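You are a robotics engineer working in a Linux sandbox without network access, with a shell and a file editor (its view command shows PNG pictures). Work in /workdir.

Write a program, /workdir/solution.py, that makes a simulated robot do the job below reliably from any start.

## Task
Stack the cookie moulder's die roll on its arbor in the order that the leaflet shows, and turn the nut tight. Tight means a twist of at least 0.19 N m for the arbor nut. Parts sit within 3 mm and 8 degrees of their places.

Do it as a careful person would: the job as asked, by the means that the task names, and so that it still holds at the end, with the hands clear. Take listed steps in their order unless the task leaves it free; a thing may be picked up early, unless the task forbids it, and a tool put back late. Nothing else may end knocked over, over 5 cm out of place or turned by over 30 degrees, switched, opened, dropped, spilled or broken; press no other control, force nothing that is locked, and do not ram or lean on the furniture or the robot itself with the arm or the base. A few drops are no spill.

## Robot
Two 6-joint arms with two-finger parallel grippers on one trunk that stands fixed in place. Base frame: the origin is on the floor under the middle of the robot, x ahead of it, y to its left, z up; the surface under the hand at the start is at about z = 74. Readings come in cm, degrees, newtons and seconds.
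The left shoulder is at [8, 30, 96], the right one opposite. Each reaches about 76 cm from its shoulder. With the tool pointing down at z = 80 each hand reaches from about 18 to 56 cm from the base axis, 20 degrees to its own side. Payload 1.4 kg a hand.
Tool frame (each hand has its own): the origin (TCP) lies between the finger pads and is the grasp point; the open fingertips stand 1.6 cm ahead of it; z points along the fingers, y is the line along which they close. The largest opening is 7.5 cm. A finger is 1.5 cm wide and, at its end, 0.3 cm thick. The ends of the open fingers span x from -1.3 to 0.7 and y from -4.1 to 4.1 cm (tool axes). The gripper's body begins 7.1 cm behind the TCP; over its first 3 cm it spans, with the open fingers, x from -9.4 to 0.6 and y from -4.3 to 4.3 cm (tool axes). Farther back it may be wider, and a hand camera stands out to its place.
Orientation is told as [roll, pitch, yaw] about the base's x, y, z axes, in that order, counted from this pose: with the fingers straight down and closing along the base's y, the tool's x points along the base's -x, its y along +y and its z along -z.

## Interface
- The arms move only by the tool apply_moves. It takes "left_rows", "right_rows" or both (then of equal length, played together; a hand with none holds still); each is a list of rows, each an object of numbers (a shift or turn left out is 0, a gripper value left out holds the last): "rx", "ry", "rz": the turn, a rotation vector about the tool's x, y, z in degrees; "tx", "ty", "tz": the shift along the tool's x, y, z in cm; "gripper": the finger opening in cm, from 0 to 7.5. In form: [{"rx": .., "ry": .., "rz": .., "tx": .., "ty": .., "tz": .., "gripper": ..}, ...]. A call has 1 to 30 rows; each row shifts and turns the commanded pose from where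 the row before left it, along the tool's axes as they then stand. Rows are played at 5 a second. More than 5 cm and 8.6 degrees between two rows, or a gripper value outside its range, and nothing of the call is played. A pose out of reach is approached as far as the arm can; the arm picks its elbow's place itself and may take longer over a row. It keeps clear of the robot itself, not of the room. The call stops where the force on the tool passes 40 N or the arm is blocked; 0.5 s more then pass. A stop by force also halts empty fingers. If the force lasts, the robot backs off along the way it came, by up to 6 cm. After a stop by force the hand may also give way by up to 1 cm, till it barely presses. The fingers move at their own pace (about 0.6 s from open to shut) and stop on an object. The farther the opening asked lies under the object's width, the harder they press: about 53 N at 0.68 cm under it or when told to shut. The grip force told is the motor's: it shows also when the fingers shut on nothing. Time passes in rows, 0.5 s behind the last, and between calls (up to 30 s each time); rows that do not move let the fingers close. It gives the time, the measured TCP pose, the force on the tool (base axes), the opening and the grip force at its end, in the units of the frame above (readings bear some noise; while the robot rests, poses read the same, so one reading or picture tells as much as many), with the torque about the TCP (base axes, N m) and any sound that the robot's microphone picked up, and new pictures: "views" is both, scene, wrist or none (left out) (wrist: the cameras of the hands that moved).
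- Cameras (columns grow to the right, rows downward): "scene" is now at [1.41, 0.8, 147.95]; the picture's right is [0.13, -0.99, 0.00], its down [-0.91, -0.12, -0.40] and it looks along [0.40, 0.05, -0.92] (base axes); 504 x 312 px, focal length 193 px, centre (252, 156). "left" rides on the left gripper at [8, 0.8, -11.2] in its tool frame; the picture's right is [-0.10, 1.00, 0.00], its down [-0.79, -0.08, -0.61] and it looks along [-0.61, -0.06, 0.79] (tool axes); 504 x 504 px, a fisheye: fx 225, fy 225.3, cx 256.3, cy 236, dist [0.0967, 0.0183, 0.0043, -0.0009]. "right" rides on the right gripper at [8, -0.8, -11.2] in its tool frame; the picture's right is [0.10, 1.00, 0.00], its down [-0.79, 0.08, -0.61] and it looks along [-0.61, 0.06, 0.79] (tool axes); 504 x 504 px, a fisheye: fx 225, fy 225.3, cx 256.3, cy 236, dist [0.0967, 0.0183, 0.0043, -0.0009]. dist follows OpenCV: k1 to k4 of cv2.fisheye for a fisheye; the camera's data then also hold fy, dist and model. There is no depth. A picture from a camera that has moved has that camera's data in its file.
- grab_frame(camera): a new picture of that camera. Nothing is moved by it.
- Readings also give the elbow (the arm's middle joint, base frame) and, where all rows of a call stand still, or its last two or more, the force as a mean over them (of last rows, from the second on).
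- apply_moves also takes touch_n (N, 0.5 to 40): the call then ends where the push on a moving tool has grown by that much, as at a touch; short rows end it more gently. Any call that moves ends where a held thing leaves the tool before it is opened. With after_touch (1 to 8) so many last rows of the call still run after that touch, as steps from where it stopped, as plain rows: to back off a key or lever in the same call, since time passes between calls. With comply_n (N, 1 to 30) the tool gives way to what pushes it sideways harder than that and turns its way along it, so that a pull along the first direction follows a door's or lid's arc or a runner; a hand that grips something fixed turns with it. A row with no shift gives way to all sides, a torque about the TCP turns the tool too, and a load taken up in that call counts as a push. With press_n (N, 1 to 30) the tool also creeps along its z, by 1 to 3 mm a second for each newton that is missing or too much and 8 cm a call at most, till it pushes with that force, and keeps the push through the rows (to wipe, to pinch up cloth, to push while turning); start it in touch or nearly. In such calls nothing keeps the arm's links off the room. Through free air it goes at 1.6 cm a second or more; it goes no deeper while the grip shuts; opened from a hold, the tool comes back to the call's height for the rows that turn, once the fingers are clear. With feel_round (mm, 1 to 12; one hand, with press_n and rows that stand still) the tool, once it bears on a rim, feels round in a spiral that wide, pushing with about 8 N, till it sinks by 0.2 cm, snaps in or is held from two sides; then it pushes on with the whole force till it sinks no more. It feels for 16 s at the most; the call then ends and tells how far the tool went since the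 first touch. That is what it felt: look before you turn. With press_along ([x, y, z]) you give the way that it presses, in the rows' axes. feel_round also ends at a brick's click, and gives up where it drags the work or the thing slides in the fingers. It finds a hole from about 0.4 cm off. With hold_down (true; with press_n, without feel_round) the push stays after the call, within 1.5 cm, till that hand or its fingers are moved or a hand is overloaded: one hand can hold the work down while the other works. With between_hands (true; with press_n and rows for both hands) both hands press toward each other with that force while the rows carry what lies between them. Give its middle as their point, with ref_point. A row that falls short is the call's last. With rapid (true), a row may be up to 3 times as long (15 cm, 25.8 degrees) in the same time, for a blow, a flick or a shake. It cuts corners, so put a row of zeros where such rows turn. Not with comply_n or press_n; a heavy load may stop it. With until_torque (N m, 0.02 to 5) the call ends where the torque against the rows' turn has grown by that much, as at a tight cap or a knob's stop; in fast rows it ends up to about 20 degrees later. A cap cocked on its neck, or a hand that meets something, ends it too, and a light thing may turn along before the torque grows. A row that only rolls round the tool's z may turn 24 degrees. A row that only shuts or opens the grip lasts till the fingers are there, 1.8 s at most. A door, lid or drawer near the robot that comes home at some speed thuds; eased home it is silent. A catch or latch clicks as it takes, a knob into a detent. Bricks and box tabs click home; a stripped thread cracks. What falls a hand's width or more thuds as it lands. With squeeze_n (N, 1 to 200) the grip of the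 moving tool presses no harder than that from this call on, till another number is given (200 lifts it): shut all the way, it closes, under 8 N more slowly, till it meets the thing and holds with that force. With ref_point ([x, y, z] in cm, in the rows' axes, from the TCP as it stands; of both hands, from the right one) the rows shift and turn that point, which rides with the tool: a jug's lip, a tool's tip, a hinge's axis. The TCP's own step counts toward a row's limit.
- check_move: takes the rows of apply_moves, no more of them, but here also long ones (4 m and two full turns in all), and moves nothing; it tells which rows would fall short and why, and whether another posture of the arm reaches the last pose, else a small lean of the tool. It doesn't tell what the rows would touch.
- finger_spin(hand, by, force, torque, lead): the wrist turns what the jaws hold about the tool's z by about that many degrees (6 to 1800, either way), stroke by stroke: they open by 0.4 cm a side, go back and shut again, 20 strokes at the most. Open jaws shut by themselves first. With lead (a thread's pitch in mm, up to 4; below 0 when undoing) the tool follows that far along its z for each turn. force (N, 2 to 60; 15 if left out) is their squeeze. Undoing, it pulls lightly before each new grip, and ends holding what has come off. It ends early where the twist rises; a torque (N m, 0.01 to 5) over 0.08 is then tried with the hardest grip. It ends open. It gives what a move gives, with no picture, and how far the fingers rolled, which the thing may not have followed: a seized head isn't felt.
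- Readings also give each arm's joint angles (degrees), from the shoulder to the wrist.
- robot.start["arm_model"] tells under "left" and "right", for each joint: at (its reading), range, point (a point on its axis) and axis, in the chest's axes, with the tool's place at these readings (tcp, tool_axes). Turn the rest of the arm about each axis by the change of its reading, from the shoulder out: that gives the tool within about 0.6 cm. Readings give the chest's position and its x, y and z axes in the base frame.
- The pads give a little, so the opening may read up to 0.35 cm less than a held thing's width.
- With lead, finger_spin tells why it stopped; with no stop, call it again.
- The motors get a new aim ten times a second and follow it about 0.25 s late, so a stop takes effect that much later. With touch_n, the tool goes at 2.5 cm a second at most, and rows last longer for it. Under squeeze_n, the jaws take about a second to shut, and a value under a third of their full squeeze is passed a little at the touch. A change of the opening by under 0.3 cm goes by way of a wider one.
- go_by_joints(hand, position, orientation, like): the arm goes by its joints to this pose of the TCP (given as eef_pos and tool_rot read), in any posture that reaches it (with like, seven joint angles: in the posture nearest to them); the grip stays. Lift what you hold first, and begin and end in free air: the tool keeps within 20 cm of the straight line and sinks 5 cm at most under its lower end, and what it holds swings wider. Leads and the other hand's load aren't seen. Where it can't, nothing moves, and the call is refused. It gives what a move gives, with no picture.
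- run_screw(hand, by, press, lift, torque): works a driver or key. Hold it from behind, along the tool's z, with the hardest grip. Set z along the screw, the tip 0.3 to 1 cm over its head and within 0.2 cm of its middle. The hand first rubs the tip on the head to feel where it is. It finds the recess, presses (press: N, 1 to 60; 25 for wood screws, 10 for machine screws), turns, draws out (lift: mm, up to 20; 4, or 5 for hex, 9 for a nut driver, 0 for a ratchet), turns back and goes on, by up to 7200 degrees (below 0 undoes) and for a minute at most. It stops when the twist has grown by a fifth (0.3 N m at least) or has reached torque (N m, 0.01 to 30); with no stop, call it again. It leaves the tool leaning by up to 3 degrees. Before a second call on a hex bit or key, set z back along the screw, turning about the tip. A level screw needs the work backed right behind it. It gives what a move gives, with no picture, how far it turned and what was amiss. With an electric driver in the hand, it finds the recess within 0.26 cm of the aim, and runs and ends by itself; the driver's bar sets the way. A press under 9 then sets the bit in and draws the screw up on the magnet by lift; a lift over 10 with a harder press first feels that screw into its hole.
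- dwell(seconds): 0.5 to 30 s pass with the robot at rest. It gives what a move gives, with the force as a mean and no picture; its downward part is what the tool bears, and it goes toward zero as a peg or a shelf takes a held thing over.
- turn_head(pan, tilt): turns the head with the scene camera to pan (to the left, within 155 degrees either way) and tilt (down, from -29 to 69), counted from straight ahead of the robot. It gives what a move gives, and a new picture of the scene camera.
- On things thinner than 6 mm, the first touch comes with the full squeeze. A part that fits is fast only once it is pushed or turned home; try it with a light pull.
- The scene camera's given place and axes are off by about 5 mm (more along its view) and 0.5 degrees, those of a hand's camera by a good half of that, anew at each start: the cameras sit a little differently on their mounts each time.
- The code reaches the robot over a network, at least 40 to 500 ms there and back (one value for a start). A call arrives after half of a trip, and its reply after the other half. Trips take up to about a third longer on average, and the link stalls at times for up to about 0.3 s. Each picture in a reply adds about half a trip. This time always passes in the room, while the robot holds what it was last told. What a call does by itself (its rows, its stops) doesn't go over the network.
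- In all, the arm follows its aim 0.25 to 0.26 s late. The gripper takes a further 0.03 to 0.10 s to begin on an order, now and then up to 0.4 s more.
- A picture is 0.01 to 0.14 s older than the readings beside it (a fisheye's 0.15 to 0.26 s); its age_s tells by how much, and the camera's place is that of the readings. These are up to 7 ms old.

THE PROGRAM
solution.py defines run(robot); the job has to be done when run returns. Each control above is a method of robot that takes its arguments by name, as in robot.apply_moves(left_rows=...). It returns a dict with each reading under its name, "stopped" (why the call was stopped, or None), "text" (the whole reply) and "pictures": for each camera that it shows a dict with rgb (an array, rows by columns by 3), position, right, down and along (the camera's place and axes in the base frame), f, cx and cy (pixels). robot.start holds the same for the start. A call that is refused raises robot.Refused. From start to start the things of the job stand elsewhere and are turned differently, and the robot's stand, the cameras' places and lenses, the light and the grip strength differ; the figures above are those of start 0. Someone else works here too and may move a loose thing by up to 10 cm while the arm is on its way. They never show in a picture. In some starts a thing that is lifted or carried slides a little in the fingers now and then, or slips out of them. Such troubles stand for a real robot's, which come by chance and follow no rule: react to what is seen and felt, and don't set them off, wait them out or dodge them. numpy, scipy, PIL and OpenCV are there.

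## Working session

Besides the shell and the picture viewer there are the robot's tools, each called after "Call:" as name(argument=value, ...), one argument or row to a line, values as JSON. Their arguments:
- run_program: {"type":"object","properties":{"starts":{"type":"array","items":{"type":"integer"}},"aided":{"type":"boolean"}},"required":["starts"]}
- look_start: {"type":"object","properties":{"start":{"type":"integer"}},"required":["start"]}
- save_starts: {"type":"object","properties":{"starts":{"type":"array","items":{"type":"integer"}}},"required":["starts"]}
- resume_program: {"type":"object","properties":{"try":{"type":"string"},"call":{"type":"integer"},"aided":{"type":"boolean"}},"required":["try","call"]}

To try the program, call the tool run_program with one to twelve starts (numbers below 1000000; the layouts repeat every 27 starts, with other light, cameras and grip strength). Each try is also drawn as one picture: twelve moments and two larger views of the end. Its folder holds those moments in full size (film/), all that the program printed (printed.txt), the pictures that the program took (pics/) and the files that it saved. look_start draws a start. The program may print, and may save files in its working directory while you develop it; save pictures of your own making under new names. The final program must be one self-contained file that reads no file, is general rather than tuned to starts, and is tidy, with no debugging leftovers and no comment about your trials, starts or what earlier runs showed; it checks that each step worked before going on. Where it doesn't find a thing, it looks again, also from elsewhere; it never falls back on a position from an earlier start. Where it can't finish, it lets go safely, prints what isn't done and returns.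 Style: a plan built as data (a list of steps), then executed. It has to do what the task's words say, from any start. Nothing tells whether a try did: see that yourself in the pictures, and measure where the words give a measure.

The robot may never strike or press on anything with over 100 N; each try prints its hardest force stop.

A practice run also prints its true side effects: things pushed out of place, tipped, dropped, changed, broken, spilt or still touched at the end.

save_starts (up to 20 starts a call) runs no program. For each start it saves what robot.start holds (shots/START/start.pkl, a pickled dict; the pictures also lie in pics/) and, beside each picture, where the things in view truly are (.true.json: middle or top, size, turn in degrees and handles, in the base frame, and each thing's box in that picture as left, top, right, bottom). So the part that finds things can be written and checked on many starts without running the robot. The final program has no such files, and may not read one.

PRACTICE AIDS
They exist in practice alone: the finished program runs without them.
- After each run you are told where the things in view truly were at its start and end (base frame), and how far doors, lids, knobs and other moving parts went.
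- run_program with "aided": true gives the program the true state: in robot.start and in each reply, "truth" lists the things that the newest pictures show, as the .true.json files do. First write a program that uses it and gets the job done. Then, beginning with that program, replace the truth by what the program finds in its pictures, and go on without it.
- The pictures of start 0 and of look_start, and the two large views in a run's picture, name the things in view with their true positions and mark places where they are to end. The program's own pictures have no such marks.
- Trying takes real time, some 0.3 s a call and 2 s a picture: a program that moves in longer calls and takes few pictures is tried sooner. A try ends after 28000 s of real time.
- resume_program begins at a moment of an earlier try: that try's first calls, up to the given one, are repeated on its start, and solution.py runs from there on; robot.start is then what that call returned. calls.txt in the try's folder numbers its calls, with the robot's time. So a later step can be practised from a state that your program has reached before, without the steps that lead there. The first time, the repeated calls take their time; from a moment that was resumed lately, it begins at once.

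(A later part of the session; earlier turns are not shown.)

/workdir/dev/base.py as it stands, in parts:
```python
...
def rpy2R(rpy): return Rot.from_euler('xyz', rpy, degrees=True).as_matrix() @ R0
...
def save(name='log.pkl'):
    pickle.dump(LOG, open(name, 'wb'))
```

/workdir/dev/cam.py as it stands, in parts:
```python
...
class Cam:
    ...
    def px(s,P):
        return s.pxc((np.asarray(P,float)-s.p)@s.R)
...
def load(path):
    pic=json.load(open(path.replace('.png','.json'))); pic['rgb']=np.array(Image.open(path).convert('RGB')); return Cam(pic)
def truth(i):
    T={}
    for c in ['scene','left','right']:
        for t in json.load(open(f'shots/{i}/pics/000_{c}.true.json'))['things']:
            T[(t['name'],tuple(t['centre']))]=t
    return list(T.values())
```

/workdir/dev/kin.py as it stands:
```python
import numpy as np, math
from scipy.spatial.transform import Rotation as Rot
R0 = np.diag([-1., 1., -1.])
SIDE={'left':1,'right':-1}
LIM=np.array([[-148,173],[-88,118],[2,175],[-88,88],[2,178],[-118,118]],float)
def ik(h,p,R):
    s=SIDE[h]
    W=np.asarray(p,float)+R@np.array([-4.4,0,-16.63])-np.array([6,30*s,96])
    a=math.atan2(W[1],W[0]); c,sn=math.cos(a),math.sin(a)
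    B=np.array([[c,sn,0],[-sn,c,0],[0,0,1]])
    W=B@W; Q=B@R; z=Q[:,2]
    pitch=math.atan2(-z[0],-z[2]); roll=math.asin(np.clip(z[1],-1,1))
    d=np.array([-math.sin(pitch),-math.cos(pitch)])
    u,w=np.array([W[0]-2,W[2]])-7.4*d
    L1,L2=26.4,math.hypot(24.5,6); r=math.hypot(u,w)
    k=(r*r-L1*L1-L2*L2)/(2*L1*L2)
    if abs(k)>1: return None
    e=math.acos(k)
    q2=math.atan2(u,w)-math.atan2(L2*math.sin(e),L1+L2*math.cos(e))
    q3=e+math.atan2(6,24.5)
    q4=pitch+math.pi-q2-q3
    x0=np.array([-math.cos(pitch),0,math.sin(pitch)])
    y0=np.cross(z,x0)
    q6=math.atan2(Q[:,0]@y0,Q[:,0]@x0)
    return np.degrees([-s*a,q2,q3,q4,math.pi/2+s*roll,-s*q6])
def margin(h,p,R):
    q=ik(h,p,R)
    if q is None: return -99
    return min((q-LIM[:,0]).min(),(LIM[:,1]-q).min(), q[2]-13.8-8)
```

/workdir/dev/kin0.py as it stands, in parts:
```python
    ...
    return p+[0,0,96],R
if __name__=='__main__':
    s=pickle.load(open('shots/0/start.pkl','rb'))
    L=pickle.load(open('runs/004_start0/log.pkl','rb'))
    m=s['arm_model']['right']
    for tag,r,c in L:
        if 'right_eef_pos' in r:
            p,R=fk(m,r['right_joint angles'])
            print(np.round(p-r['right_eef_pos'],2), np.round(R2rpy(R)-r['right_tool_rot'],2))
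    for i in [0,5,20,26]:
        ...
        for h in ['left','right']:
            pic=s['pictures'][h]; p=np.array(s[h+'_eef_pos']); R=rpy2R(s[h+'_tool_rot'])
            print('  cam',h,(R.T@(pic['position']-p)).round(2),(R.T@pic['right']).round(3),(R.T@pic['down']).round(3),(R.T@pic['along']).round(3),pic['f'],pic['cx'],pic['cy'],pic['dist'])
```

View /workdir/v/a.png

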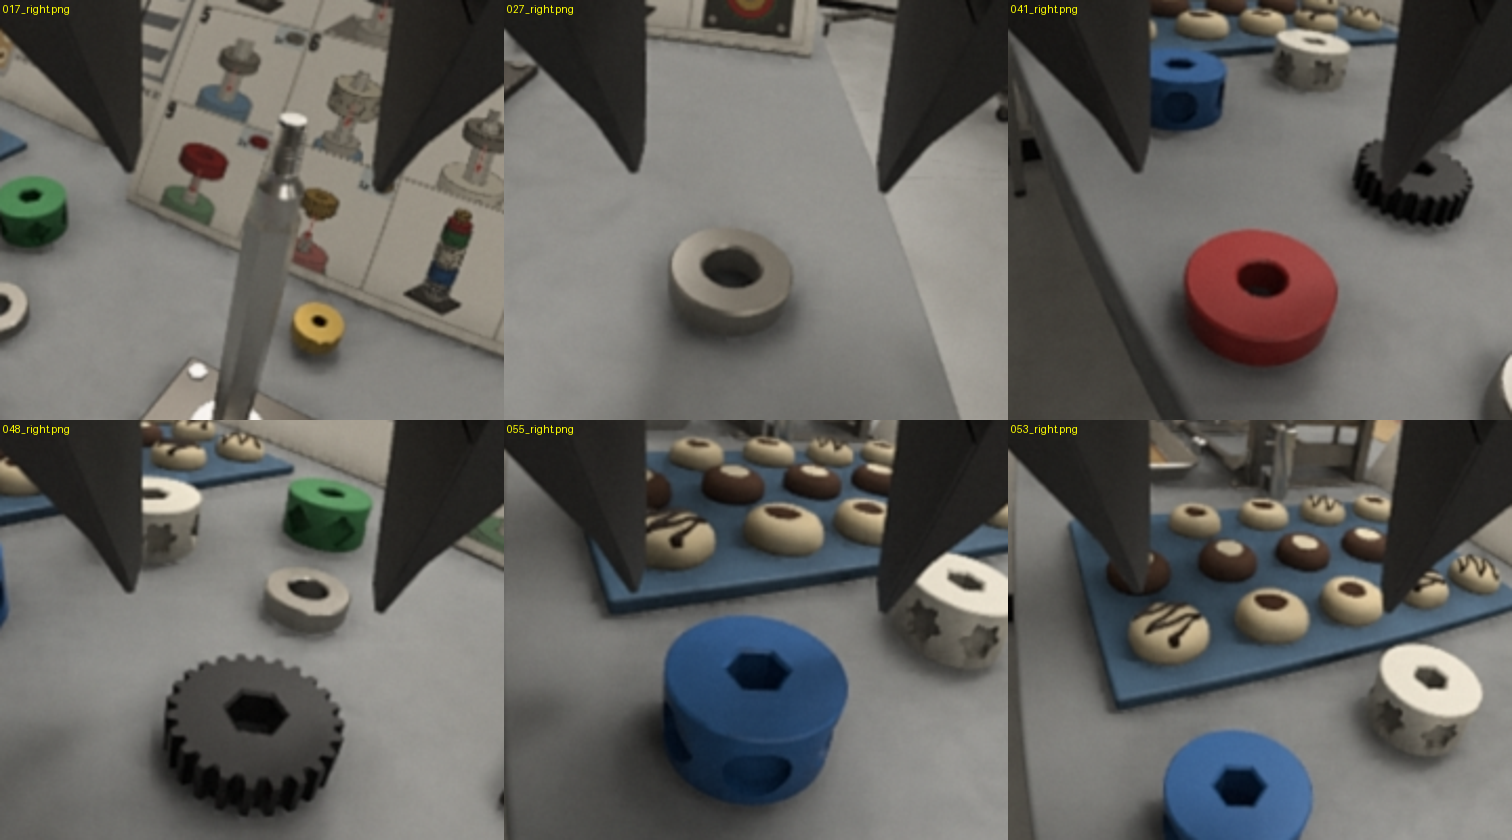

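View /workdir/v/b.png

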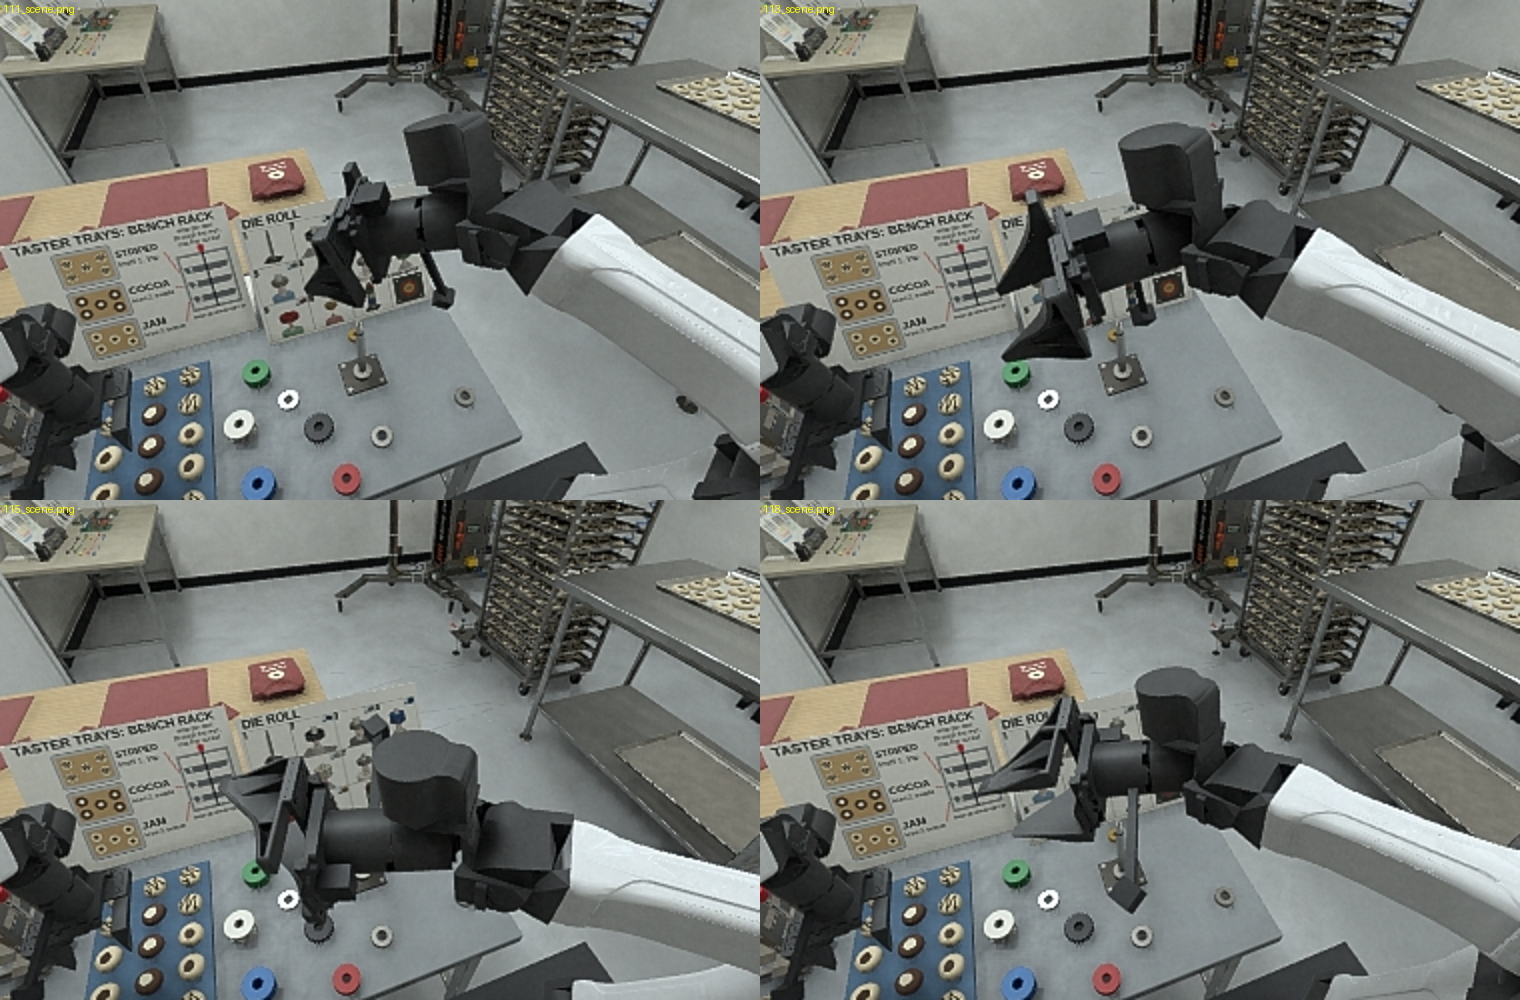

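```bash
cd /workdir; cat > dev/calib.py <<'EOF'
import sys; sys.path.insert(0,'dev')
from cam import *
from kin import *
from base import rpy2R,R2rpy
from scipy.optimize import least_squares
from scipy.ndimage import map_coordinates
import glob
DIM={'drive gear':(None,1.6,'hex'),'spacer':(2.1,1.2,1.0),'blue die ring':(2.8,3.0,'hex'),'white die ring':(2.8,3.0,'hex'),'green die ring':(2.8,3.0,'hex'),'end collar':(2.5,1.4,0.85),'arbor nut':(1.7,2.0,0.4)}
def circle(c,r,n=40):
    a=np.arange(n)*2*np.pi/n
    return np.array(c)+r*np.stack([np.cos(a),np.sin(a),0*a],-1), np.stack([-np.sin(a),np.cos(a),0*a],-1)
def samp(img,uv):
    sh=uv.shape[:-1]; u=uv.reshape(-1,2)
    return np.stack([map_coordinates(img[...,k],[u[:,1],u[:,0]],order=1,mode='nearest') for k in range(img.shape[2])],-1).reshape(sh+(img.shape[2],))
def normals(cam,P,T):
    uv=cam.px(P); t=cam.px(P+0.01*T)-uv; t/=np.linalg.norm(t,axis=-1,keepdims=True)
    return uv,np.stack([t[...,1],-t[...,0]],-1)
def edges(img,uv,n,reach):
    s=np.arange(-reach,reach+.01,.25)
    pts=uv[:,None]+s[None,:,None]*n[:,None]
    g=np.linalg.norm(samp(img,pts+0.7*n[:,None])-samp(img,pts-0.7*n[:,None]),axis=-1)
    k=np.argmax(g*np.exp(-.5*(s/reach)**2),1); ii=np.arange(len(k))
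    w=np.exp(-.5*((s[None]-s[k][:,None])/0.8)**2)*np.maximum(g-0.5*g[ii,k][:,None],0)
    d=(w*s).sum(1)/np.maximum(w.sum(1),1e-9)
    return uv+d[:,None]*n,g[ii,k]
def moved(cam,x):
    import copy; c=copy.copy(cam); c.R=Rot.from_rotvec(x[:3],degrees=True).as_matrix()@cam.R; c.p=cam.p+x[3:6]; return c
def handmask(cam):
    m=np.zeros((504,504),np.uint8)
    poly=np.array([(150,0),(360,0),(350,100),(425,200),(320,312),(308,312),(312,200),(207,180),(207,302),(192,302),(105,200),(165,110)])
    cv2.fillPoly(m,[504-poly],1)
    Y,X=np.mgrid[:504,:504]; m[np.hypot(X-256,Y-236)>270]=1; m[:3]=m[-3:]=1; m[:,:3]=m[:,-3:]=1
    return m
def solve(cam,things,verbose=False):
    img=cv2.GaussianBlur(cam.rgb.astype(np.float32),(0,0),0.6); mask=handmask(cam)
    P=[];T=[]
    for t in things:
        if t['name'] in DIM and DIM[t['name']][0]:
            r,h,b=DIM[t['name']]; p,tt=circle([*t['centre'][:2],74+h],r); P.append(p);T.append(tt)
        elif t['name']=='drive gear':
            p,tt=circle([*t['centre'][:2],75.6],0.88,20); P.append(p);T.append(tt)
    P=np.vstack(P);T=np.vstack(T)
    big=cv2.GaussianBlur(cam.rgb.astype(np.float32),(0,0),1.6)
    def ok(uv):
        u=np.clip(uv,0,503).astype(int); return mask[u[:,1],u[:,0]]==0
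    G=np.concatenate([cv2.Sobel(big,-1,1,0),cv2.Sobel(big,-1,0,1)],-1)/8
    best=[]
    for a in np.arange(-6,6.1,.75):
      for b in np.arange(-6,6.1,.75):
        for c in (-4,-2,0,2,4):
            x=np.array([*(cam.R@[a,b,c]),0,0,0]); uv,n=normals(moved(cam,x),P,T); u=np.clip(uv+.5,0,503).astype(int); g=G[u[:,1],u[:,0]]
            v=np.minimum(np.linalg.norm(g[:,:3]*n[:,:1]+g[:,3:]*n[:,1:],axis=1),10)-np.minimum(np.linalg.norm(g[:,:3]*n[:,1:]-g[:,3:]*n[:,:1],axis=1),10)
            best.append(((v*ok(uv)).sum(),x))
    x=max(best,key=lambda t:t[0])[1]
    for reach in (8,6,5,4,3,3,2,2,1.5):
        uv,n=normals(moved(cam,x),P,T); e,g=edges(img,uv,n,reach); k=ok(uv)&(g>12)
        f=lambda x:np.r_[((moved(cam,x).px(P[k])-e[k])*n[k]).sum(1),x[3:]*.1]
        r=least_squares(f,x,loss='cauchy',f_scale=reach/4); x=r.x
    return x,np.median(abs(r.fun)),k.sum(),moved(cam,x).px(P)
if __name__=='__main__':
    out={}
    for run in ['runs/005_start0']:
      L=pickle.load(open(run+'/log.pkl','rb')); files=sorted(glob.glob(run+'/pics/*right.png'))[1:]
      J=[]; 
      for tag,r,c in L:
        if 'right_eef_pos' in r: last=r
        if 'right' in r['pictures']: J.append(last)
      for f,rd in zip(files,J):
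        cam=load(f); x,res,k,uv=solve(cam,truth(0))
        tcp=np.array(rd['right_eef_pos']); D=Rot.from_rotvec(x[:3],degrees=True).as_matrix()
        dt=cam.p+x[3:]+D@(tcp-cam.p)-tcp; R=rpy2R(rd['right_tool_rot'])
        print(f[-13:],'rot',x[:3].round(1),'tool',(R.T@x[:3]).round(1),'dcam',x[3:].round(2),'dtcp',dt.round(2),'res %.2f'%res,k,rd['right_joint angles'])
        out[f]=(x,res,k,rd['right_joint angles'])
    pickle.dump(out,open('dev/cal0.pkl','wb'))
EOF
time python3 dev/calib.py
```

```text
003_right.png rot [-3.  -4.1  3. ] tool [ 2.6 -2.8 -4.5] dcam [-0.45  0.69  0.37] dtcp [-0.24  0.92  0.9 ] res 0.17 201 [21.9, 21.6, 0.0, 77.2, 57.1, 90.4, 2.2]
005_right.png rot [-3.  -4.1  2.9] tool [ 2.6 -2.8 -4.4] dcam [-0.43  0.73  0.38] dtcp [-0.22  0.95  0.92] res 0.15 195 [21.9, 21.8, 0.0, 82.5, 50.6, 90.4, 2.2]
008_right.png rot [-2.2 -3.5  4.3] tool [ 2.5 -2.6 -4.8] dcam [-0.05  0.68  0.11] dtcp [0.2  1.02 0.52] res 0.23 257 [21.8, 38.3, 0.0, 56.2, 74.9, 90.5, 1.9]
010_right.png rot [-2.6 -4.6  3.8] tool [ 3.3  0.5 -5.6] dcam [-0.06  1.03  0.79] dtcp [-0.24  1.    0.62] res 0.24 256 [19.2, 27.4, 0.0, 76.2, 59.7, 72.8, -42.9]
013_right.png rot [2.7 4.3 4.5] tool [-2.5  5.1 -3.7] dcam [ 3.13 -2.89  1.22] dtcp [ 2.88 -1.67  0.21] res 0.49 123 [24.8, 25.9, 0.0, 76.9, 59.6, 108.3, 46.8]
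015_right.png rot [-3.7 -4.1  2.1] tool [ 2.5 -2.7 -4.6] dcam [-0.45  0.82  0.62] dtcp [-0.4   1.05  1.18] res 0.16 180 [22.7, 10.7, 0.0, 104.6, 25.9, 92.2, 2.1]
017_right.png rot [-3.3 -4.1  3.1] tool [ 2.7 -2.8 -4.7] dcam [-0.37  0.89  0.37] dtcp [-0.18  1.14  0.91] res 0.13 192 [22.3, 22.5, 0.0, 91.6, 40.3, 91.4, 2.0]
020_right.png rot [-3.2 -4.2  3.1] tool [ 2.7 -2.8 -4.7] dcam [-0.5   0.87  0.38] dtcp [-0.3   1.13  0.92] res 0.20 195 [22.3, 22.6, 0.0, 76.4, 55.8, 91.4, 2.0]
025_right.png rot [-4.4 -2.4  3.2] tool [ 2.4 -2.8 -4.6] dcam [-0.09  0.28  0.31] dtcp [0.2  0.47 0.85] res 0.27 179 [-4.9, -1.7, 0.0, 137.8, 18.6, 90.9, 0.4]
027_right.png rot [-4.  -4.8  3.2] tool [ 1.9 -5.2 -4.3] dcam [-0.32  0.13 -0.29] dtcp [0.2  0.38 0.77] res 0.42 124 [-4.8, 8.7, 0.0, 144.0, 2.0, 90.9, 0.4]
032_right.png rot [-2.2 -4.4  3.6] tool [ 2.3 -2.5 -5. ] dcam [0.04 0.74 0.45] dtcp [0.08 1.1  0.91] res 0.28 255 [32.3, 4.3, 0.0, 132.1, 18.6, 90.0, 0.3]
034_right.png rot [-2.4 -4.3  3.5] tool [ 2.4 -2.4 -5. ] dcam [0.13 0.72 0.44] dtcp [0.18 1.06 0.89] res 0.26 234 [32.4, 14.3, 0.0, 137.5, 3.1, 90.0, 0.3]
039_right.png rot [-1.1 -4.7  3.4] tool [ 2.5 -2.2 -4.9] dcam [-0.04  0.98  0.51] dtcp [-0.09  1.28  0.92] res 0.25 203 [49.9, 6.5, 0.0, 128.7, 19.4, 89.9, 0.3]
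041_right.png rot [-1.1 -4.9  3.4] tool [ 2.6 -2.3 -5. ] dcam [-0.    1.12  0.33] dtcp [-0.03  1.41  0.76] res 0.24 161 [49.9, 16.1, 0.0, 134.2, 4.4, 89.9, 0.3]
046_right.png rot [-1.8 -4.6  3.5] tool [ 2.5 -2.3 -5. ] dcam [-0.17  1.1   0.35] dtcp [-0.17  1.42  0.78] res 0.21 203 [41.2, 25.9, 0.0, 102.4, 26.3, 90.2, 0.2]
048_right.png rot [-1.8 -4.6  3.6] tool [ 2.4 -2.3 -5.1] dcam [-0.03  1.09  0.36] dtcp [-0.06  1.44  0.78] res 0.16 195 [41.0, 32.6, 0.0, 106.8, 15.2, 90.2, 0.2]
053_right.png rot [-0.6 -4.9  3.4] tool [ 2.5 -2.1 -4.9] dcam [-0.38  1.14  0.37] dtcp [-0.46  1.42  0.75] res 0.17 166 [57.4, 35.5, 0.0, 87.5, 31.5, 90.0, 0.3]
055_right.png rot [-0.6 -4.8  3.4] tool [ 2.5 -2.1 -5. ] dcam [-0.25  1.21  0.32] dtcp [-0.34  1.49  0.69] res 0.17 139 [57.5, 40.8, 0.0, 93.2, 20.5, 90.1, 0.3]
059_right.png rot [-2.6 -3.7  3.7] tool [ 1.8 -2.6 -5. ] dcam [0.04 0.63 0.35] dtcp [0.13 1.06 0.84] res 0.17 279 [25.9, 6.1, 0.0, 90.3, 58.9, 92.2, 4.9]
real	0m6.169s
user	0m5.829s
sys	0m0.332s
```

```bash
cd /workdir; cat >> dev/kin.py <<'EOF'
def _r(ax,a): 
    c,s=math.cos(a),math.sin(a)
    return np.array({'x':[[1,0,0],[0,c,-s],[0,s,c]],'y':[[c,0,s],[0,1,0],[-s,0,c]],'z':[[c,-s,0],[s,c,0],[0,0,1]]}[ax])
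def fk(h,q):
    s=SIDE[h]; q=np.radians(q)
    B=_r('z',-s*q[0]); p=np.array([6,30*s,96])+B@[2,0,0]
    p=p+B@_r('y',q[1])@[0,0,26.4]
    p=p+B@_r('y',q[1]+q[2])@[-6,0,24.5]
    A=B@_r('y',q[1]+q[2]+q[3]-math.pi)
    p=p+A@[0,0,-7.4]
    R=A@_r('x',s*(q[4]-math.pi/2))@R0@_r('z',-s*q[5])
    return p+R@[4.4,0,16.63],R
EOF
cat > dev/calib2.py <<'EOF'
import sys; sys.path.insert(0,'dev')
from calib import *
D=pickle.load(open('dev/cal0.pkl','rb'))
obs=[]
for f,(x,res,k,J) in D.items():
    if res>0.3: continue
    cam=load(f); q=np.delete(J,2); p,R=fk('right',q)
    obs.append((q,R.T@(cam.p-p),R.T@cam.R,moved(cam,x),f))
mp=np.mean([o[1] for o in obs],0); mR=Rot.from_matrix([o[2] for o in obs]).mean().as_matrix()
print(mp, np.std([o[1] for o in obs],0))
def res(x):
    out=[]
    for q,a,b,c,f in obs:
        p,R=fk('right',q+x[:6]); cp=p+R@(a+x[6:9]); cR=R@Rot.from_rotvec(x[9:12],degrees=True).as_matrix()@b
        out.append(np.r_[(cp-c.p)/.1,Rot.from_matrix(cR@c.R.T).as_rotvec(degrees=True)/.25])
    return np.r_[np.ravel(out),x[:6]/3,x[6:9]/.3,x[9:12]/.3]
r=least_squares(res,np.zeros(12)); print(r.x.round(2)); print((r.fun[:-12].reshape(-1,6)*[.1,.1,.1,.25,.25,.25]).round(2))
# rectified views of the arbor
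tiles=[]
for f in ['003','008','010','017']:
    fn=f'runs/005_start0/pics/{f}_right.png'; c=moved(load(fn),D[fn][0])
    im=c.top(40,52,-20,-8,74.8,0.03).copy()
    for k in range(12):
        cv2.line(im,(0,int(k/.03)),(6,int(k/.03)),(255,255,0)); cv2.line(im,(int(k/.03),0),(int(k/.03),6),(255,255,0))
    tiles.append(im[:400,:400])
side=[]
for f in ['003','008','010','015','017']:
    fn=f'runs/005_start0/pics/{f}_right.png'; c=moved(load(fn),D[fn][0])
    A=np.array([46.2,-13.8,0]); d=A-c.p; d[2]=0; d/=np.linalg.norm(d); u=np.array([d[1],-d[0],0])
    Z,U=np.meshgrid(np.arange(95,73,-.035),np.arange(-5.6,5.6,.035),indexing='ij')
    uv=c.px(A+U[...,None]*u+Z[...,None]*[0,0,1]).astype(np.float32); im=cv2.remap(c.rgb,uv[...,0],uv[...,1],cv2.INTER_CUBIC)
    for z in range(74,95): cv2.line(im,(0,int((95-z)/.035)),(100,int((95-z)/.035)),(255,255,0)); cv2.putText(im,str(z),(0,int((95-z)/.035)),0,.4,(255,255,0))
    side.append(im[:,:320])
Image.fromarray(np.vstack([np.hstack(tiles),np.hstack(side)])).save('v/a.png')
EOF
python3 dev/calib2.py
```

```text
[  8.07249363  -0.71095267 -11.09300703] [0.03695305 0.02536224 0.02503758]
[ 1.98 -0.74 -0.55 -0.86  3.08 -2.94  0.17  0.73 -0.01  0.26 -0.28 -0.19]
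[[ 0.24  0.16  0.06 -0.14  0.25  0.42]
 [ 0.27  0.16  0.06 -0.14  0.29  0.45]
 [-0.25  0.22  0.29 -0.47 -0.13  0.06]
 [ 0.07 -0.21  0.1   0.18  0.1   0.  ]
 [ 0.42  0.08 -0.13  0.35  0.29  0.2 ]
 [ 0.29  0.03  0.07  0.1   0.32  0.21]
 [ 0.29 -0.01  0.06  0.07  0.36  0.17]
 [ 0.59  0.06 -0.07 -0.17  0.4   0.11]
 [ 0.1  -0.09 -0.18 -0.12 -0.02 -0.22]
 [ 0.11  0.01 -0.21  0.   -0.02 -0.18]
 [-0.06 -0.3  -0.22  0.19 -0.13 -0.06]
 [-0.03 -0.32 -0.08  0.2   0.03 -0.04]
 [-0.09 -0.16  0.09  0.11 -0.03 -0.16]
 [-0.14 -0.08  0.06  0.13 -0.11 -0.26]
 [-0.28 -0.25  0.13  0.34 -0.1  -0.05]
 [-0.35 -0.22  0.17  0.35 -0.13 -0.08]
 [-0.24 -0.03 -0.03 -0.31 -0.25 -0.38]]
```

View /workdir/v/a.png

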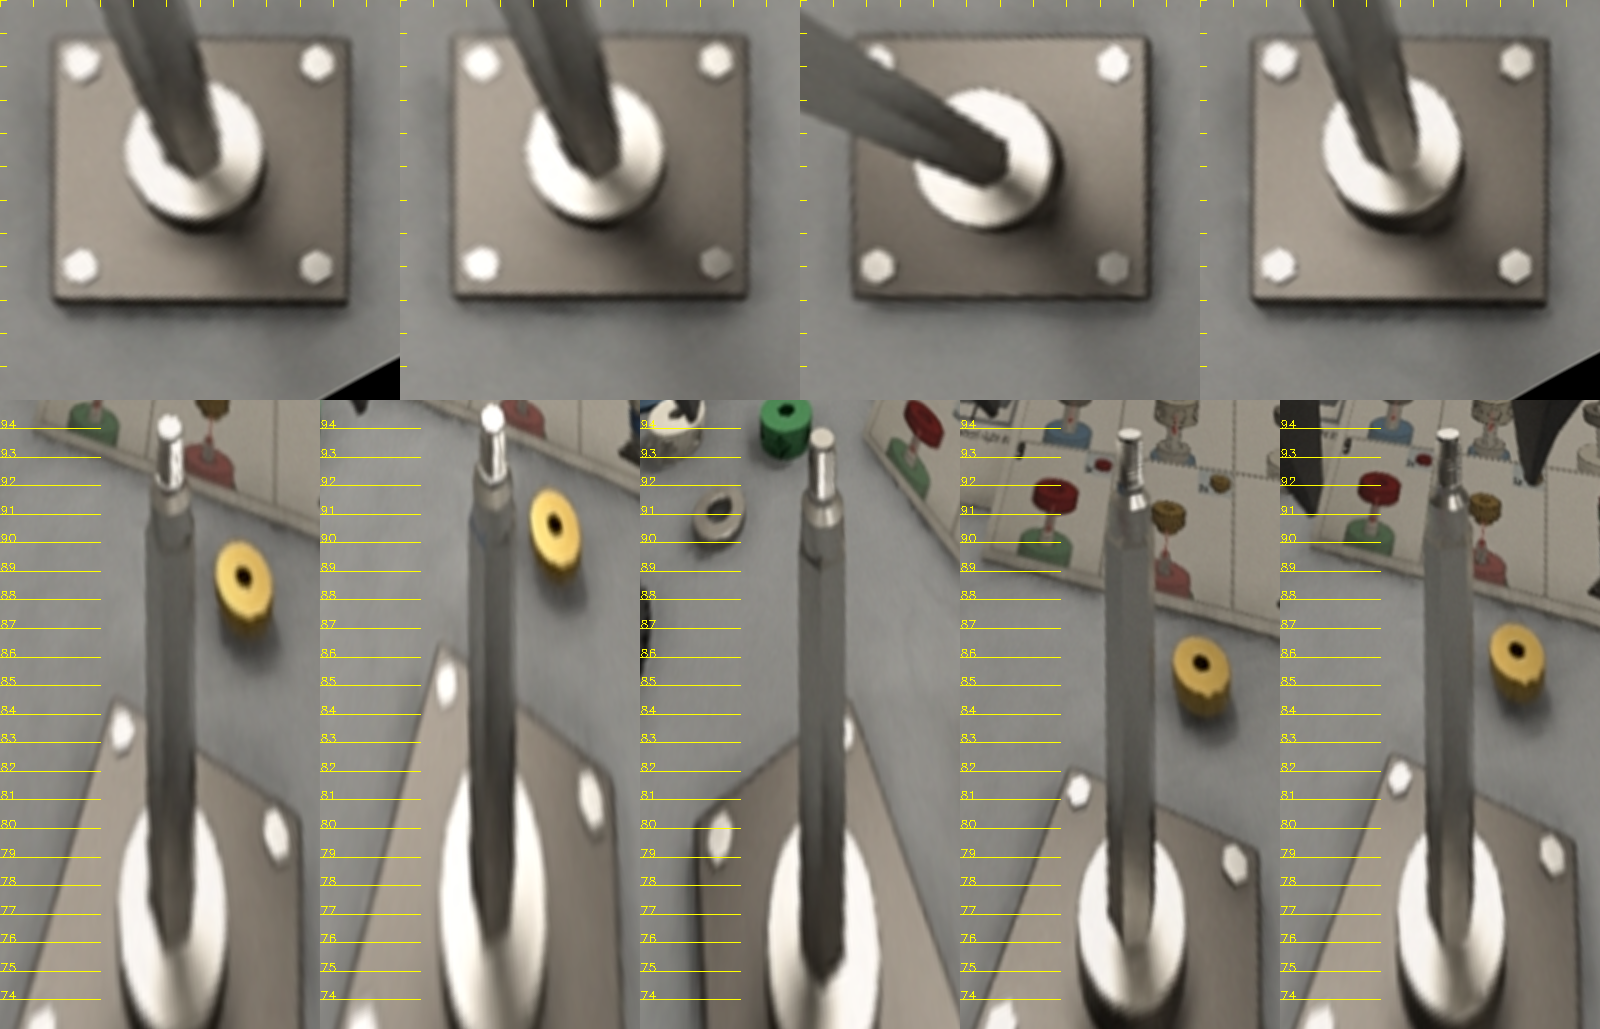

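```bash
cd /workdir; cat > dev/calib3.py <<'EOF'
import sys; sys.path.insert(0,'dev')
from calib import *
D=pickle.load(open('dev/cal0.pkl','rb'))
names=['ax','ay','yaw','hx','hy','zp','bx','by','zb','rb','rboss','zboss','ztip','rtip','rstud','rpil','rhex','Rdie','Rsp','Rnut','Rcol','bsp','bcol','bnut']
v0=np.array([46.1,-13.8,0,4,4.5,74.6,3.05,3.55,74.9,.48,2,76,93.7,.36,.4,.75,.87,2.8,2.1,1.7,2.5,1.0,.85,.38])
TH=truth(0)
def model(v,cam):
    d=dict(zip(names,v)); A=np.array([d['ax'],d['ay'],0]); Rz=Rot.from_euler('z',d['yaw'],degrees=True).as_matrix(); P=[];T=[];G=[]
    def add(p,t,g,loc=True):
        P.append(A+p@Rz.T if loc else p); T.append(t@Rz.T if loc else t); G.extend([g]*len(p))
    s=np.linspace(-.9,.9,16)
    for sg in(-1,1):
        add(np.stack([0*s+sg*d['hx'],s*d['hy'],0*s+d['zp']],-1),np.tile([0,1.,0],(16,1)),'plate%d'%sg)
        add(np.stack([s*d['hx'],0*s+sg*d['hy'],0*s+d['zp']],-1),np.tile([1.,0,0],(16,1)),'platey%d'%sg)
        for s2 in(-1,1): add(*circle([sg*d['bx'],s2*d['by'],d['zb']],d['rb'],12),'bolt')
    add(*circle([0,0,d['zboss']],d['rboss'],30),'boss'); add(*circle([0,0,d['ztip']],d['rtip'],12),'tip')
    u=np.cross(A-cam.p,[0,0,1]); u/=np.linalg.norm(u)
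    for r,zs,g in [(d['rstud'],np.linspace(92.2,93.3,6),'stud'),(d['rpil'],np.linspace(90.3,91,4),'pil')]:
        for sg in(-1,1): add(A+sg*r*u+zs[:,None]*[0,0,1],np.tile([0,0,1.],(len(zs),1)),g,False)
    zs=np.linspace(79,89,12); V=np.array([[np.cos(a),np.sin(a),0] for a in np.radians(np.arange(6)*60+d['yaw'])])
    for sg in(-1,1): add(A+d['rhex']*V[np.argmax(sg*V@u)]+zs[:,None]*[0,0,1],np.tile([0,0,1.],(12,1)),'hex',False)
    for t in TH:
        n=t['name']
        if n in DIM and DIM[n][0]:
            key={'spacer':'sp','end collar':'col','arbor nut':'nut'}.get(n,'die'); c=[*t['centre'][:2],74+DIM[n][1]]
            add(*circle(c,d['R'+key],30),n,False)
            if key!='die': add(*circle(c,d['b'+key],16),'b'+n,False)
    return np.vstack(P),np.vstack(T),np.array(G)
files=[f'runs/005_start0/pics/{k}_right.png' for k in ['003','005','008','010','015','017','020','032','046','059']]
cams=[load(f) for f in files]; imgs=[cv2.GaussianBlur(c.rgb.astype(np.float32),(0,0),0.5) for c in cams]; mask=handmask(cams[0])
x=np.r_[v0,np.ravel([D[f][0] for f in files])]; nv=len(v0)
for reach in (3,2,1.5,1.5,1.2):
    E=[]
    for i,c in enumerate(cams):
        cc=moved(c,x[nv+6*i:nv+6*i+6]); P,T,G=model(x[:nv],cc); uv,n=normals(cc,P,T); e,g=edges(imgs[i],uv,n,reach); u=np.clip(uv,0,503).astype(int)
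        E.append((e,n,(mask[u[:,1],u[:,0]]==0)&(g>10),G))
    def f(x):
        o=[]
        for i,c in enumerate(cams):
            cc=moved(c,x[nv+6*i:nv+6*i+6]); e,n,k,G=E[i]; o.append(((cc.px(model(x[:nv],cc)[0])-e)*n).sum(1)[k])
        return np.concatenate(o)
    r=least_squares(f,x,loss='cauchy',f_scale=reach/5,max_nfev=12); x=r.x
print({k:round(float(a),3) for k,a in zip(names,x)})
G=np.concatenate([G[k] for e,n,k,G in E])
for g in np.unique(G): print(g,(G==g).sum(),np.median(abs(r.fun[G==g])).round(2),np.median(r.fun[G==g]).round(2),end=' | ')
pickle.dump({f:x[nv+6*i:nv+6*i+6] for i,f in enumerate(files)},open('dev/cal1.pkl','wb'))
side=[]
for i in [0,3,4,5]:
    c=moved(cams[i],x[nv+6*i:nv+6*i+6]); A=np.array([x[0],x[1],0]); d=A-c.p; d[2]=0; d/=np.linalg.norm(d); u=np.array([d[1],-d[0],0])
    Z,U=np.meshgrid(np.arange(94.5,88,-.01),np.arange(-1.5,1.5,.01),indexing='ij')
    uv=c.px(A+U[...,None]*u+Z[...,None]*[0,0,1]).astype(np.float32); im=cv2.remap(c.rgb,uv[...,0],uv[...,1],cv2.INTER_CUBIC)
    for z in np.arange(88,94.5,.5): cv2.line(im,(0,int((94.5-z)/.01)),(50,int((94.5-z)/.01)),(255,255,0)); cv2.putText(im,str(z),(0,int((94.5-z)/.01)),0,.4,(255,255,0))
    side.append(im[:650])
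Image.fromarray(np.hstack(side)).save('v/a.png')
# finger tips over the starts
rows=[]
for h in ['left','right']:
    t=[]
    for i in range(8):
        im=np.array(Image.open(f'shots/{i}/pics/000_{h}.png'))[180:250,160:345]; t.append(cv2.resize(im,None,fx=2,fy=2,interpolation=cv2.INTER_CUBIC))
    rows.append(np.vstack([np.hstack(t[:4]),np.hstack(t[4:])]))
Image.fromarray(np.vstack(rows)).save('v/b.png')
EOF
time python3 dev/calib3.py
```

```text
{'ax': 46.321, 'ay': -14.08, 'yaw': -0.182, 'hx': 3.787, 'hy': 4.449, 'zp': 74.638, 'bx': 3.022, 'by': 3.966, 'zb': 74.941, 'rb': 0.493, 'rboss': 1.854, 'zboss': 76.502, 'ztip': 93.66, 'rtip': 0.054, 'rstud': 0.41, 'rpil': 0.824, 'rhex': 0.873, 'Rdie': 2.789, 'Rsp': 2.029, 'Rnut': 1.63, 'Rcol': 2.465, 'bsp': 0.996, 'bcol': 0.824, 'bnut': 0.447}
arbor nut 289 0.11 0.01 | barbor nut 158 0.09 -0.01 | bend collar 59 0.14 -0.01 | blue die ring 207 0.11 -0.03 | bolt 347 0.46 0.02 | boss 235 0.58 -0.18 | bspacer 218 0.14 -0.06 | end collar 111 0.13 0.0 | green die ring 300 0.12 -0.04 | hex 195 0.26 0.19 | pil 57 0.32 0.06 | plate-1 143 0.16 -0.05 | plate1 69 0.91 -0.91 | platey-1 137 0.12 -0.08 | platey1 156 0.19 -0.12 | spacer 387 0.18 0.02 | stud 91 0.32 -0.02 | tip 92 0.24 -0.0 | white die ring 237 0.08 0.03 | 
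real	0m33.364s
user	0m38.785s
sys	0m0.232s
```

View /workdir/v/a.png

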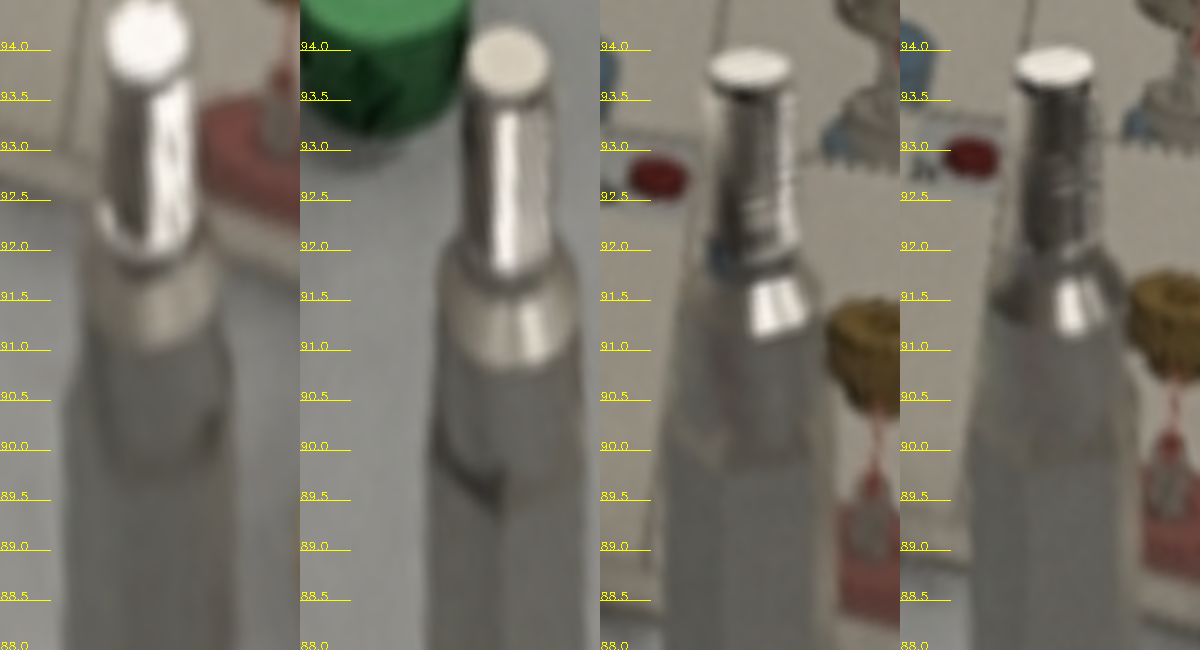

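View /workdir/v/b.png

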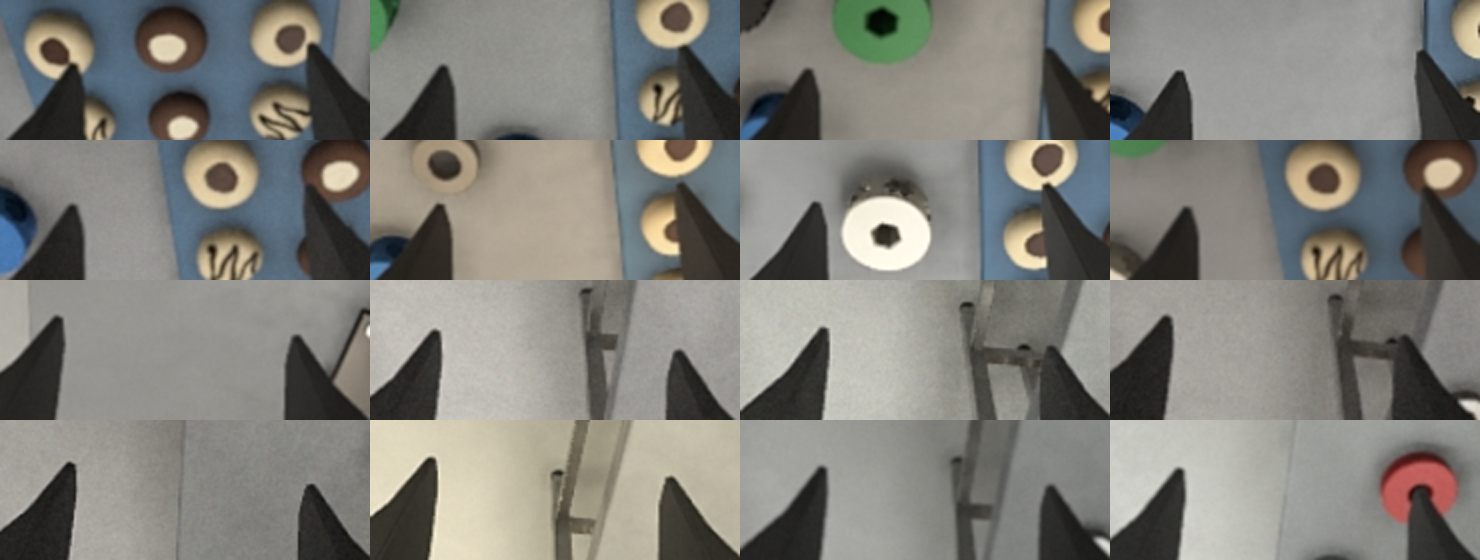

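```bash
cd /workdir; cat > dev/calib4.py <<'EOF'
import sys; sys.path.insert(0,'dev')
from calib import *
import calib
calib.DIM['spacer']=(2.05,1.2,1.0); calib.DIM['arbor nut']=(1.65,2.0,.4); calib.DIM['end collar']=(2.48,1.4,.8)
files=[f'runs/005_start0/pics/{k}_right.png' for k in ['003','005','008','010','015','017','020']]
cams=[load(f) for f in files]; D=pickle.load(open('dev/cal0.pkl','rb'))
def blob(c,P,r):
    uv=c.px(P); g=c.rgb.astype(float).mean(2)
    Y,X=np.mgrid[:504,:504]
    for _ in range(5):
        m=np.hypot(X-uv[0],Y-uv[1])<r; v=g[m]; w=np.clip(v-(v.max()+np.percentile(v,30))/2,0,None)
        uv=np.array([(X[m]*w).sum(),(Y[m]*w).sum()])/w.sum()
    return uv
A=np.array([46.2,-13.85,0])
pts=[A+[sx*3.05,sy*3.55,74.85] for sx in(-1,1) for sy in(-1,1)]+[A+[0,0,93.75]]
obs=[];RP=[]
mask=handmask(cams[0])
for i,(f,c) in enumerate(zip(files,cams)):
    cc=moved(c,D[f][0])
    for j,P in enumerate(pts):
        uv=cc.px(P)
        if j==3 and i in(3,4) or uv[1]<8: continue
        obs.append((i,j,blob(cc,P,6 if j<4 else 6.5)))
    P=[];T=[]
    for t in truth(0):
        if t['name'] in DIM and DIM[t['name']][0]:
            r,h,b=DIM[t['name']]; p,tt=circle([*t['centre'][:2],74+h],r); P.append(p);T.append(tt)
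    P=np.vstack(P);T=np.vstack(T); uv,n=normals(cc,P,T); e,g=edges(cv2.GaussianBlur(c.rgb.astype(np.float32),(0,0),.5),uv,n,1.5); u=np.clip(uv,0,503).astype(int); k=(mask[u[:,1],u[:,0]]==0)&(g>12)
    RP.append((P[k],e[k],n[k]))
def P3(v): return [np.array([v[0]+sx*v[2],v[1]+sy*v[3],v[4]]) for sx in(-1,1) for sy in(-1,1)]+[np.array([v[0],v[1],v[5]])]
def f(x):
    cs=[moved(c,x[6+6*i:12+6*i]) for i,c in enumerate(cams)]; Q=P3(x)
    return np.concatenate([2*(cs[i].px(Q[j])-uv) for i,j,uv in obs]+[((c.px(P)-e)*n).sum(1) for c,(P,e,n) in zip(cs,RP)])
x0=np.r_[46.2,-13.85,3.05,3.55,74.85,93.75,np.ravel([D[f][0] for f in files])]
r=least_squares(f,x0,loss='soft_l1',f_scale=.5); print(r.x[:6].round(3)); print((r.fun[:2*len(obs)]/2).round(1))
cs=[moved(c,r.x[6+6*i:12+6*i]) for i,c in enumerate(cams)]
pickle.dump({f:r.x[6+6*i:12+6*i] for i,f in enumerate(files)},open('dev/cal1.pkl','wb'))
A=np.array([*r.x[:2],0])
# best height and size of plate and boss by edge strength
imgs=[cv2.GaussianBlur(c.rgb.astype(np.float32),(0,0),.5) for c in cams]
def strength(P,T):
    s=0
    for c,im in zip(cs,imgs):
        uv,n=normals(c,P,T); s+=np.minimum(np.linalg.norm(samp(im,uv+.7*n)-samp(im,uv-.7*n),axis=-1),120).mean()
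    return s/len(cs)
print('boss',max((strength(*circle(A+[0,0,z],rr)),round(z,2),round(rr,2)) for z in np.arange(75.4,76.6,.05) for rr in np.arange(1.8,2.2,.02)))
s=np.linspace(-.9,.9,16)
def rect(hx,hy,z): return np.vstack([np.stack([0*s+g*hx,s*hy,0*s+z],-1) for g in(-1,1)]+[np.stack([s*hx,0*s+g*hy,0*s+z],-1) for g in(-1,1)])+A,np.repeat([[0,1.,0],[1.,0,0]],32,0)
print('plate',sorted(((strength(*rect(hx,hy,z)),round(hx,2),round(hy,2),round(z,2)) for hx in np.arange(3.8,4.11,.05) for hy in np.arange(4.3,4.61,.05) for z in np.arange(74.3,75,.1)),reverse=True)[:4])
tiles=[]
for i in [0,3,4,5]:
    c=cs[i]; im=cv2.resize(c.rgb,None,fx=4,fy=4,interpolation=cv2.INTER_CUBIC)
    for P in [rect(4,4.5,74.6)[0],rect(4,4.5,74.)[0],circle(A+[0,0,76],2)[0],circle(A+[0,0,76],.85,6)[0],np.array(P3(r.x))]:
        for u in c.px(P): cv2.circle(im,tuple(np.round(u*4+1.5).astype(int)),1,(255,0,0),-1)
    u=np.round(c.px(A+[0,0,75])*4).astype(int); im=np.pad(im,((200,200),(200,200),(0,0))); tiles.append(im[u[1]:u[1]+400,u[0]:u[0]+400][::-1,::-1])
Image.fromarray(np.hstack(tiles)).save('v/a.png')
EOF
time python3 dev/calib4.py
```

```text
[ 47.006 -13.957   3.006   3.491  75.115  93.498]
[ 0.1 -0.1  0.1  0.   0.2  0.1  0.1 -0.  -0.2  0.1  0.2  0.1 -0.1 -0.3
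  0.1  0.1  0.1  0.  -0.2  0.  -0.1 -0.8  0.2  0.1  0.1 -0.2  0.   0.3
  0.1 -0.  -0.2 -0.2  0.2  0.1  0.1  0.2 -0.  -0.1 -0.2  0.1  0.1  0.1
 -0.  -0.  -0.1 -0.2 -0.1  0.1  0.   0.2  0.1 -0.3 -0.  -0.1 -0.  -0.1
 -0.   0.1  0.2  0.1  0.1  0.  -0.1  0. ]
boss (np.float32(85.876396), np.float64(76.1), np.float64(1.94))
plate [(np.float32(49.013714), np.float64(3.8), np.float64(4.3), np.float64(74.6)), (np.float32(48.467793), np.float64(3.8), np.float64(4.35), np.float64(74.6)), (np.float32(48.100742), np.float64(3.8), np.float64(4.35), np.float64(74.5)), (np.float32(47.599213), np.float64(3.85), np.float64(4.3), np.float64(74.6))]
real	0m4.560s
user	0m4.335s
sys	0m0.484s
```

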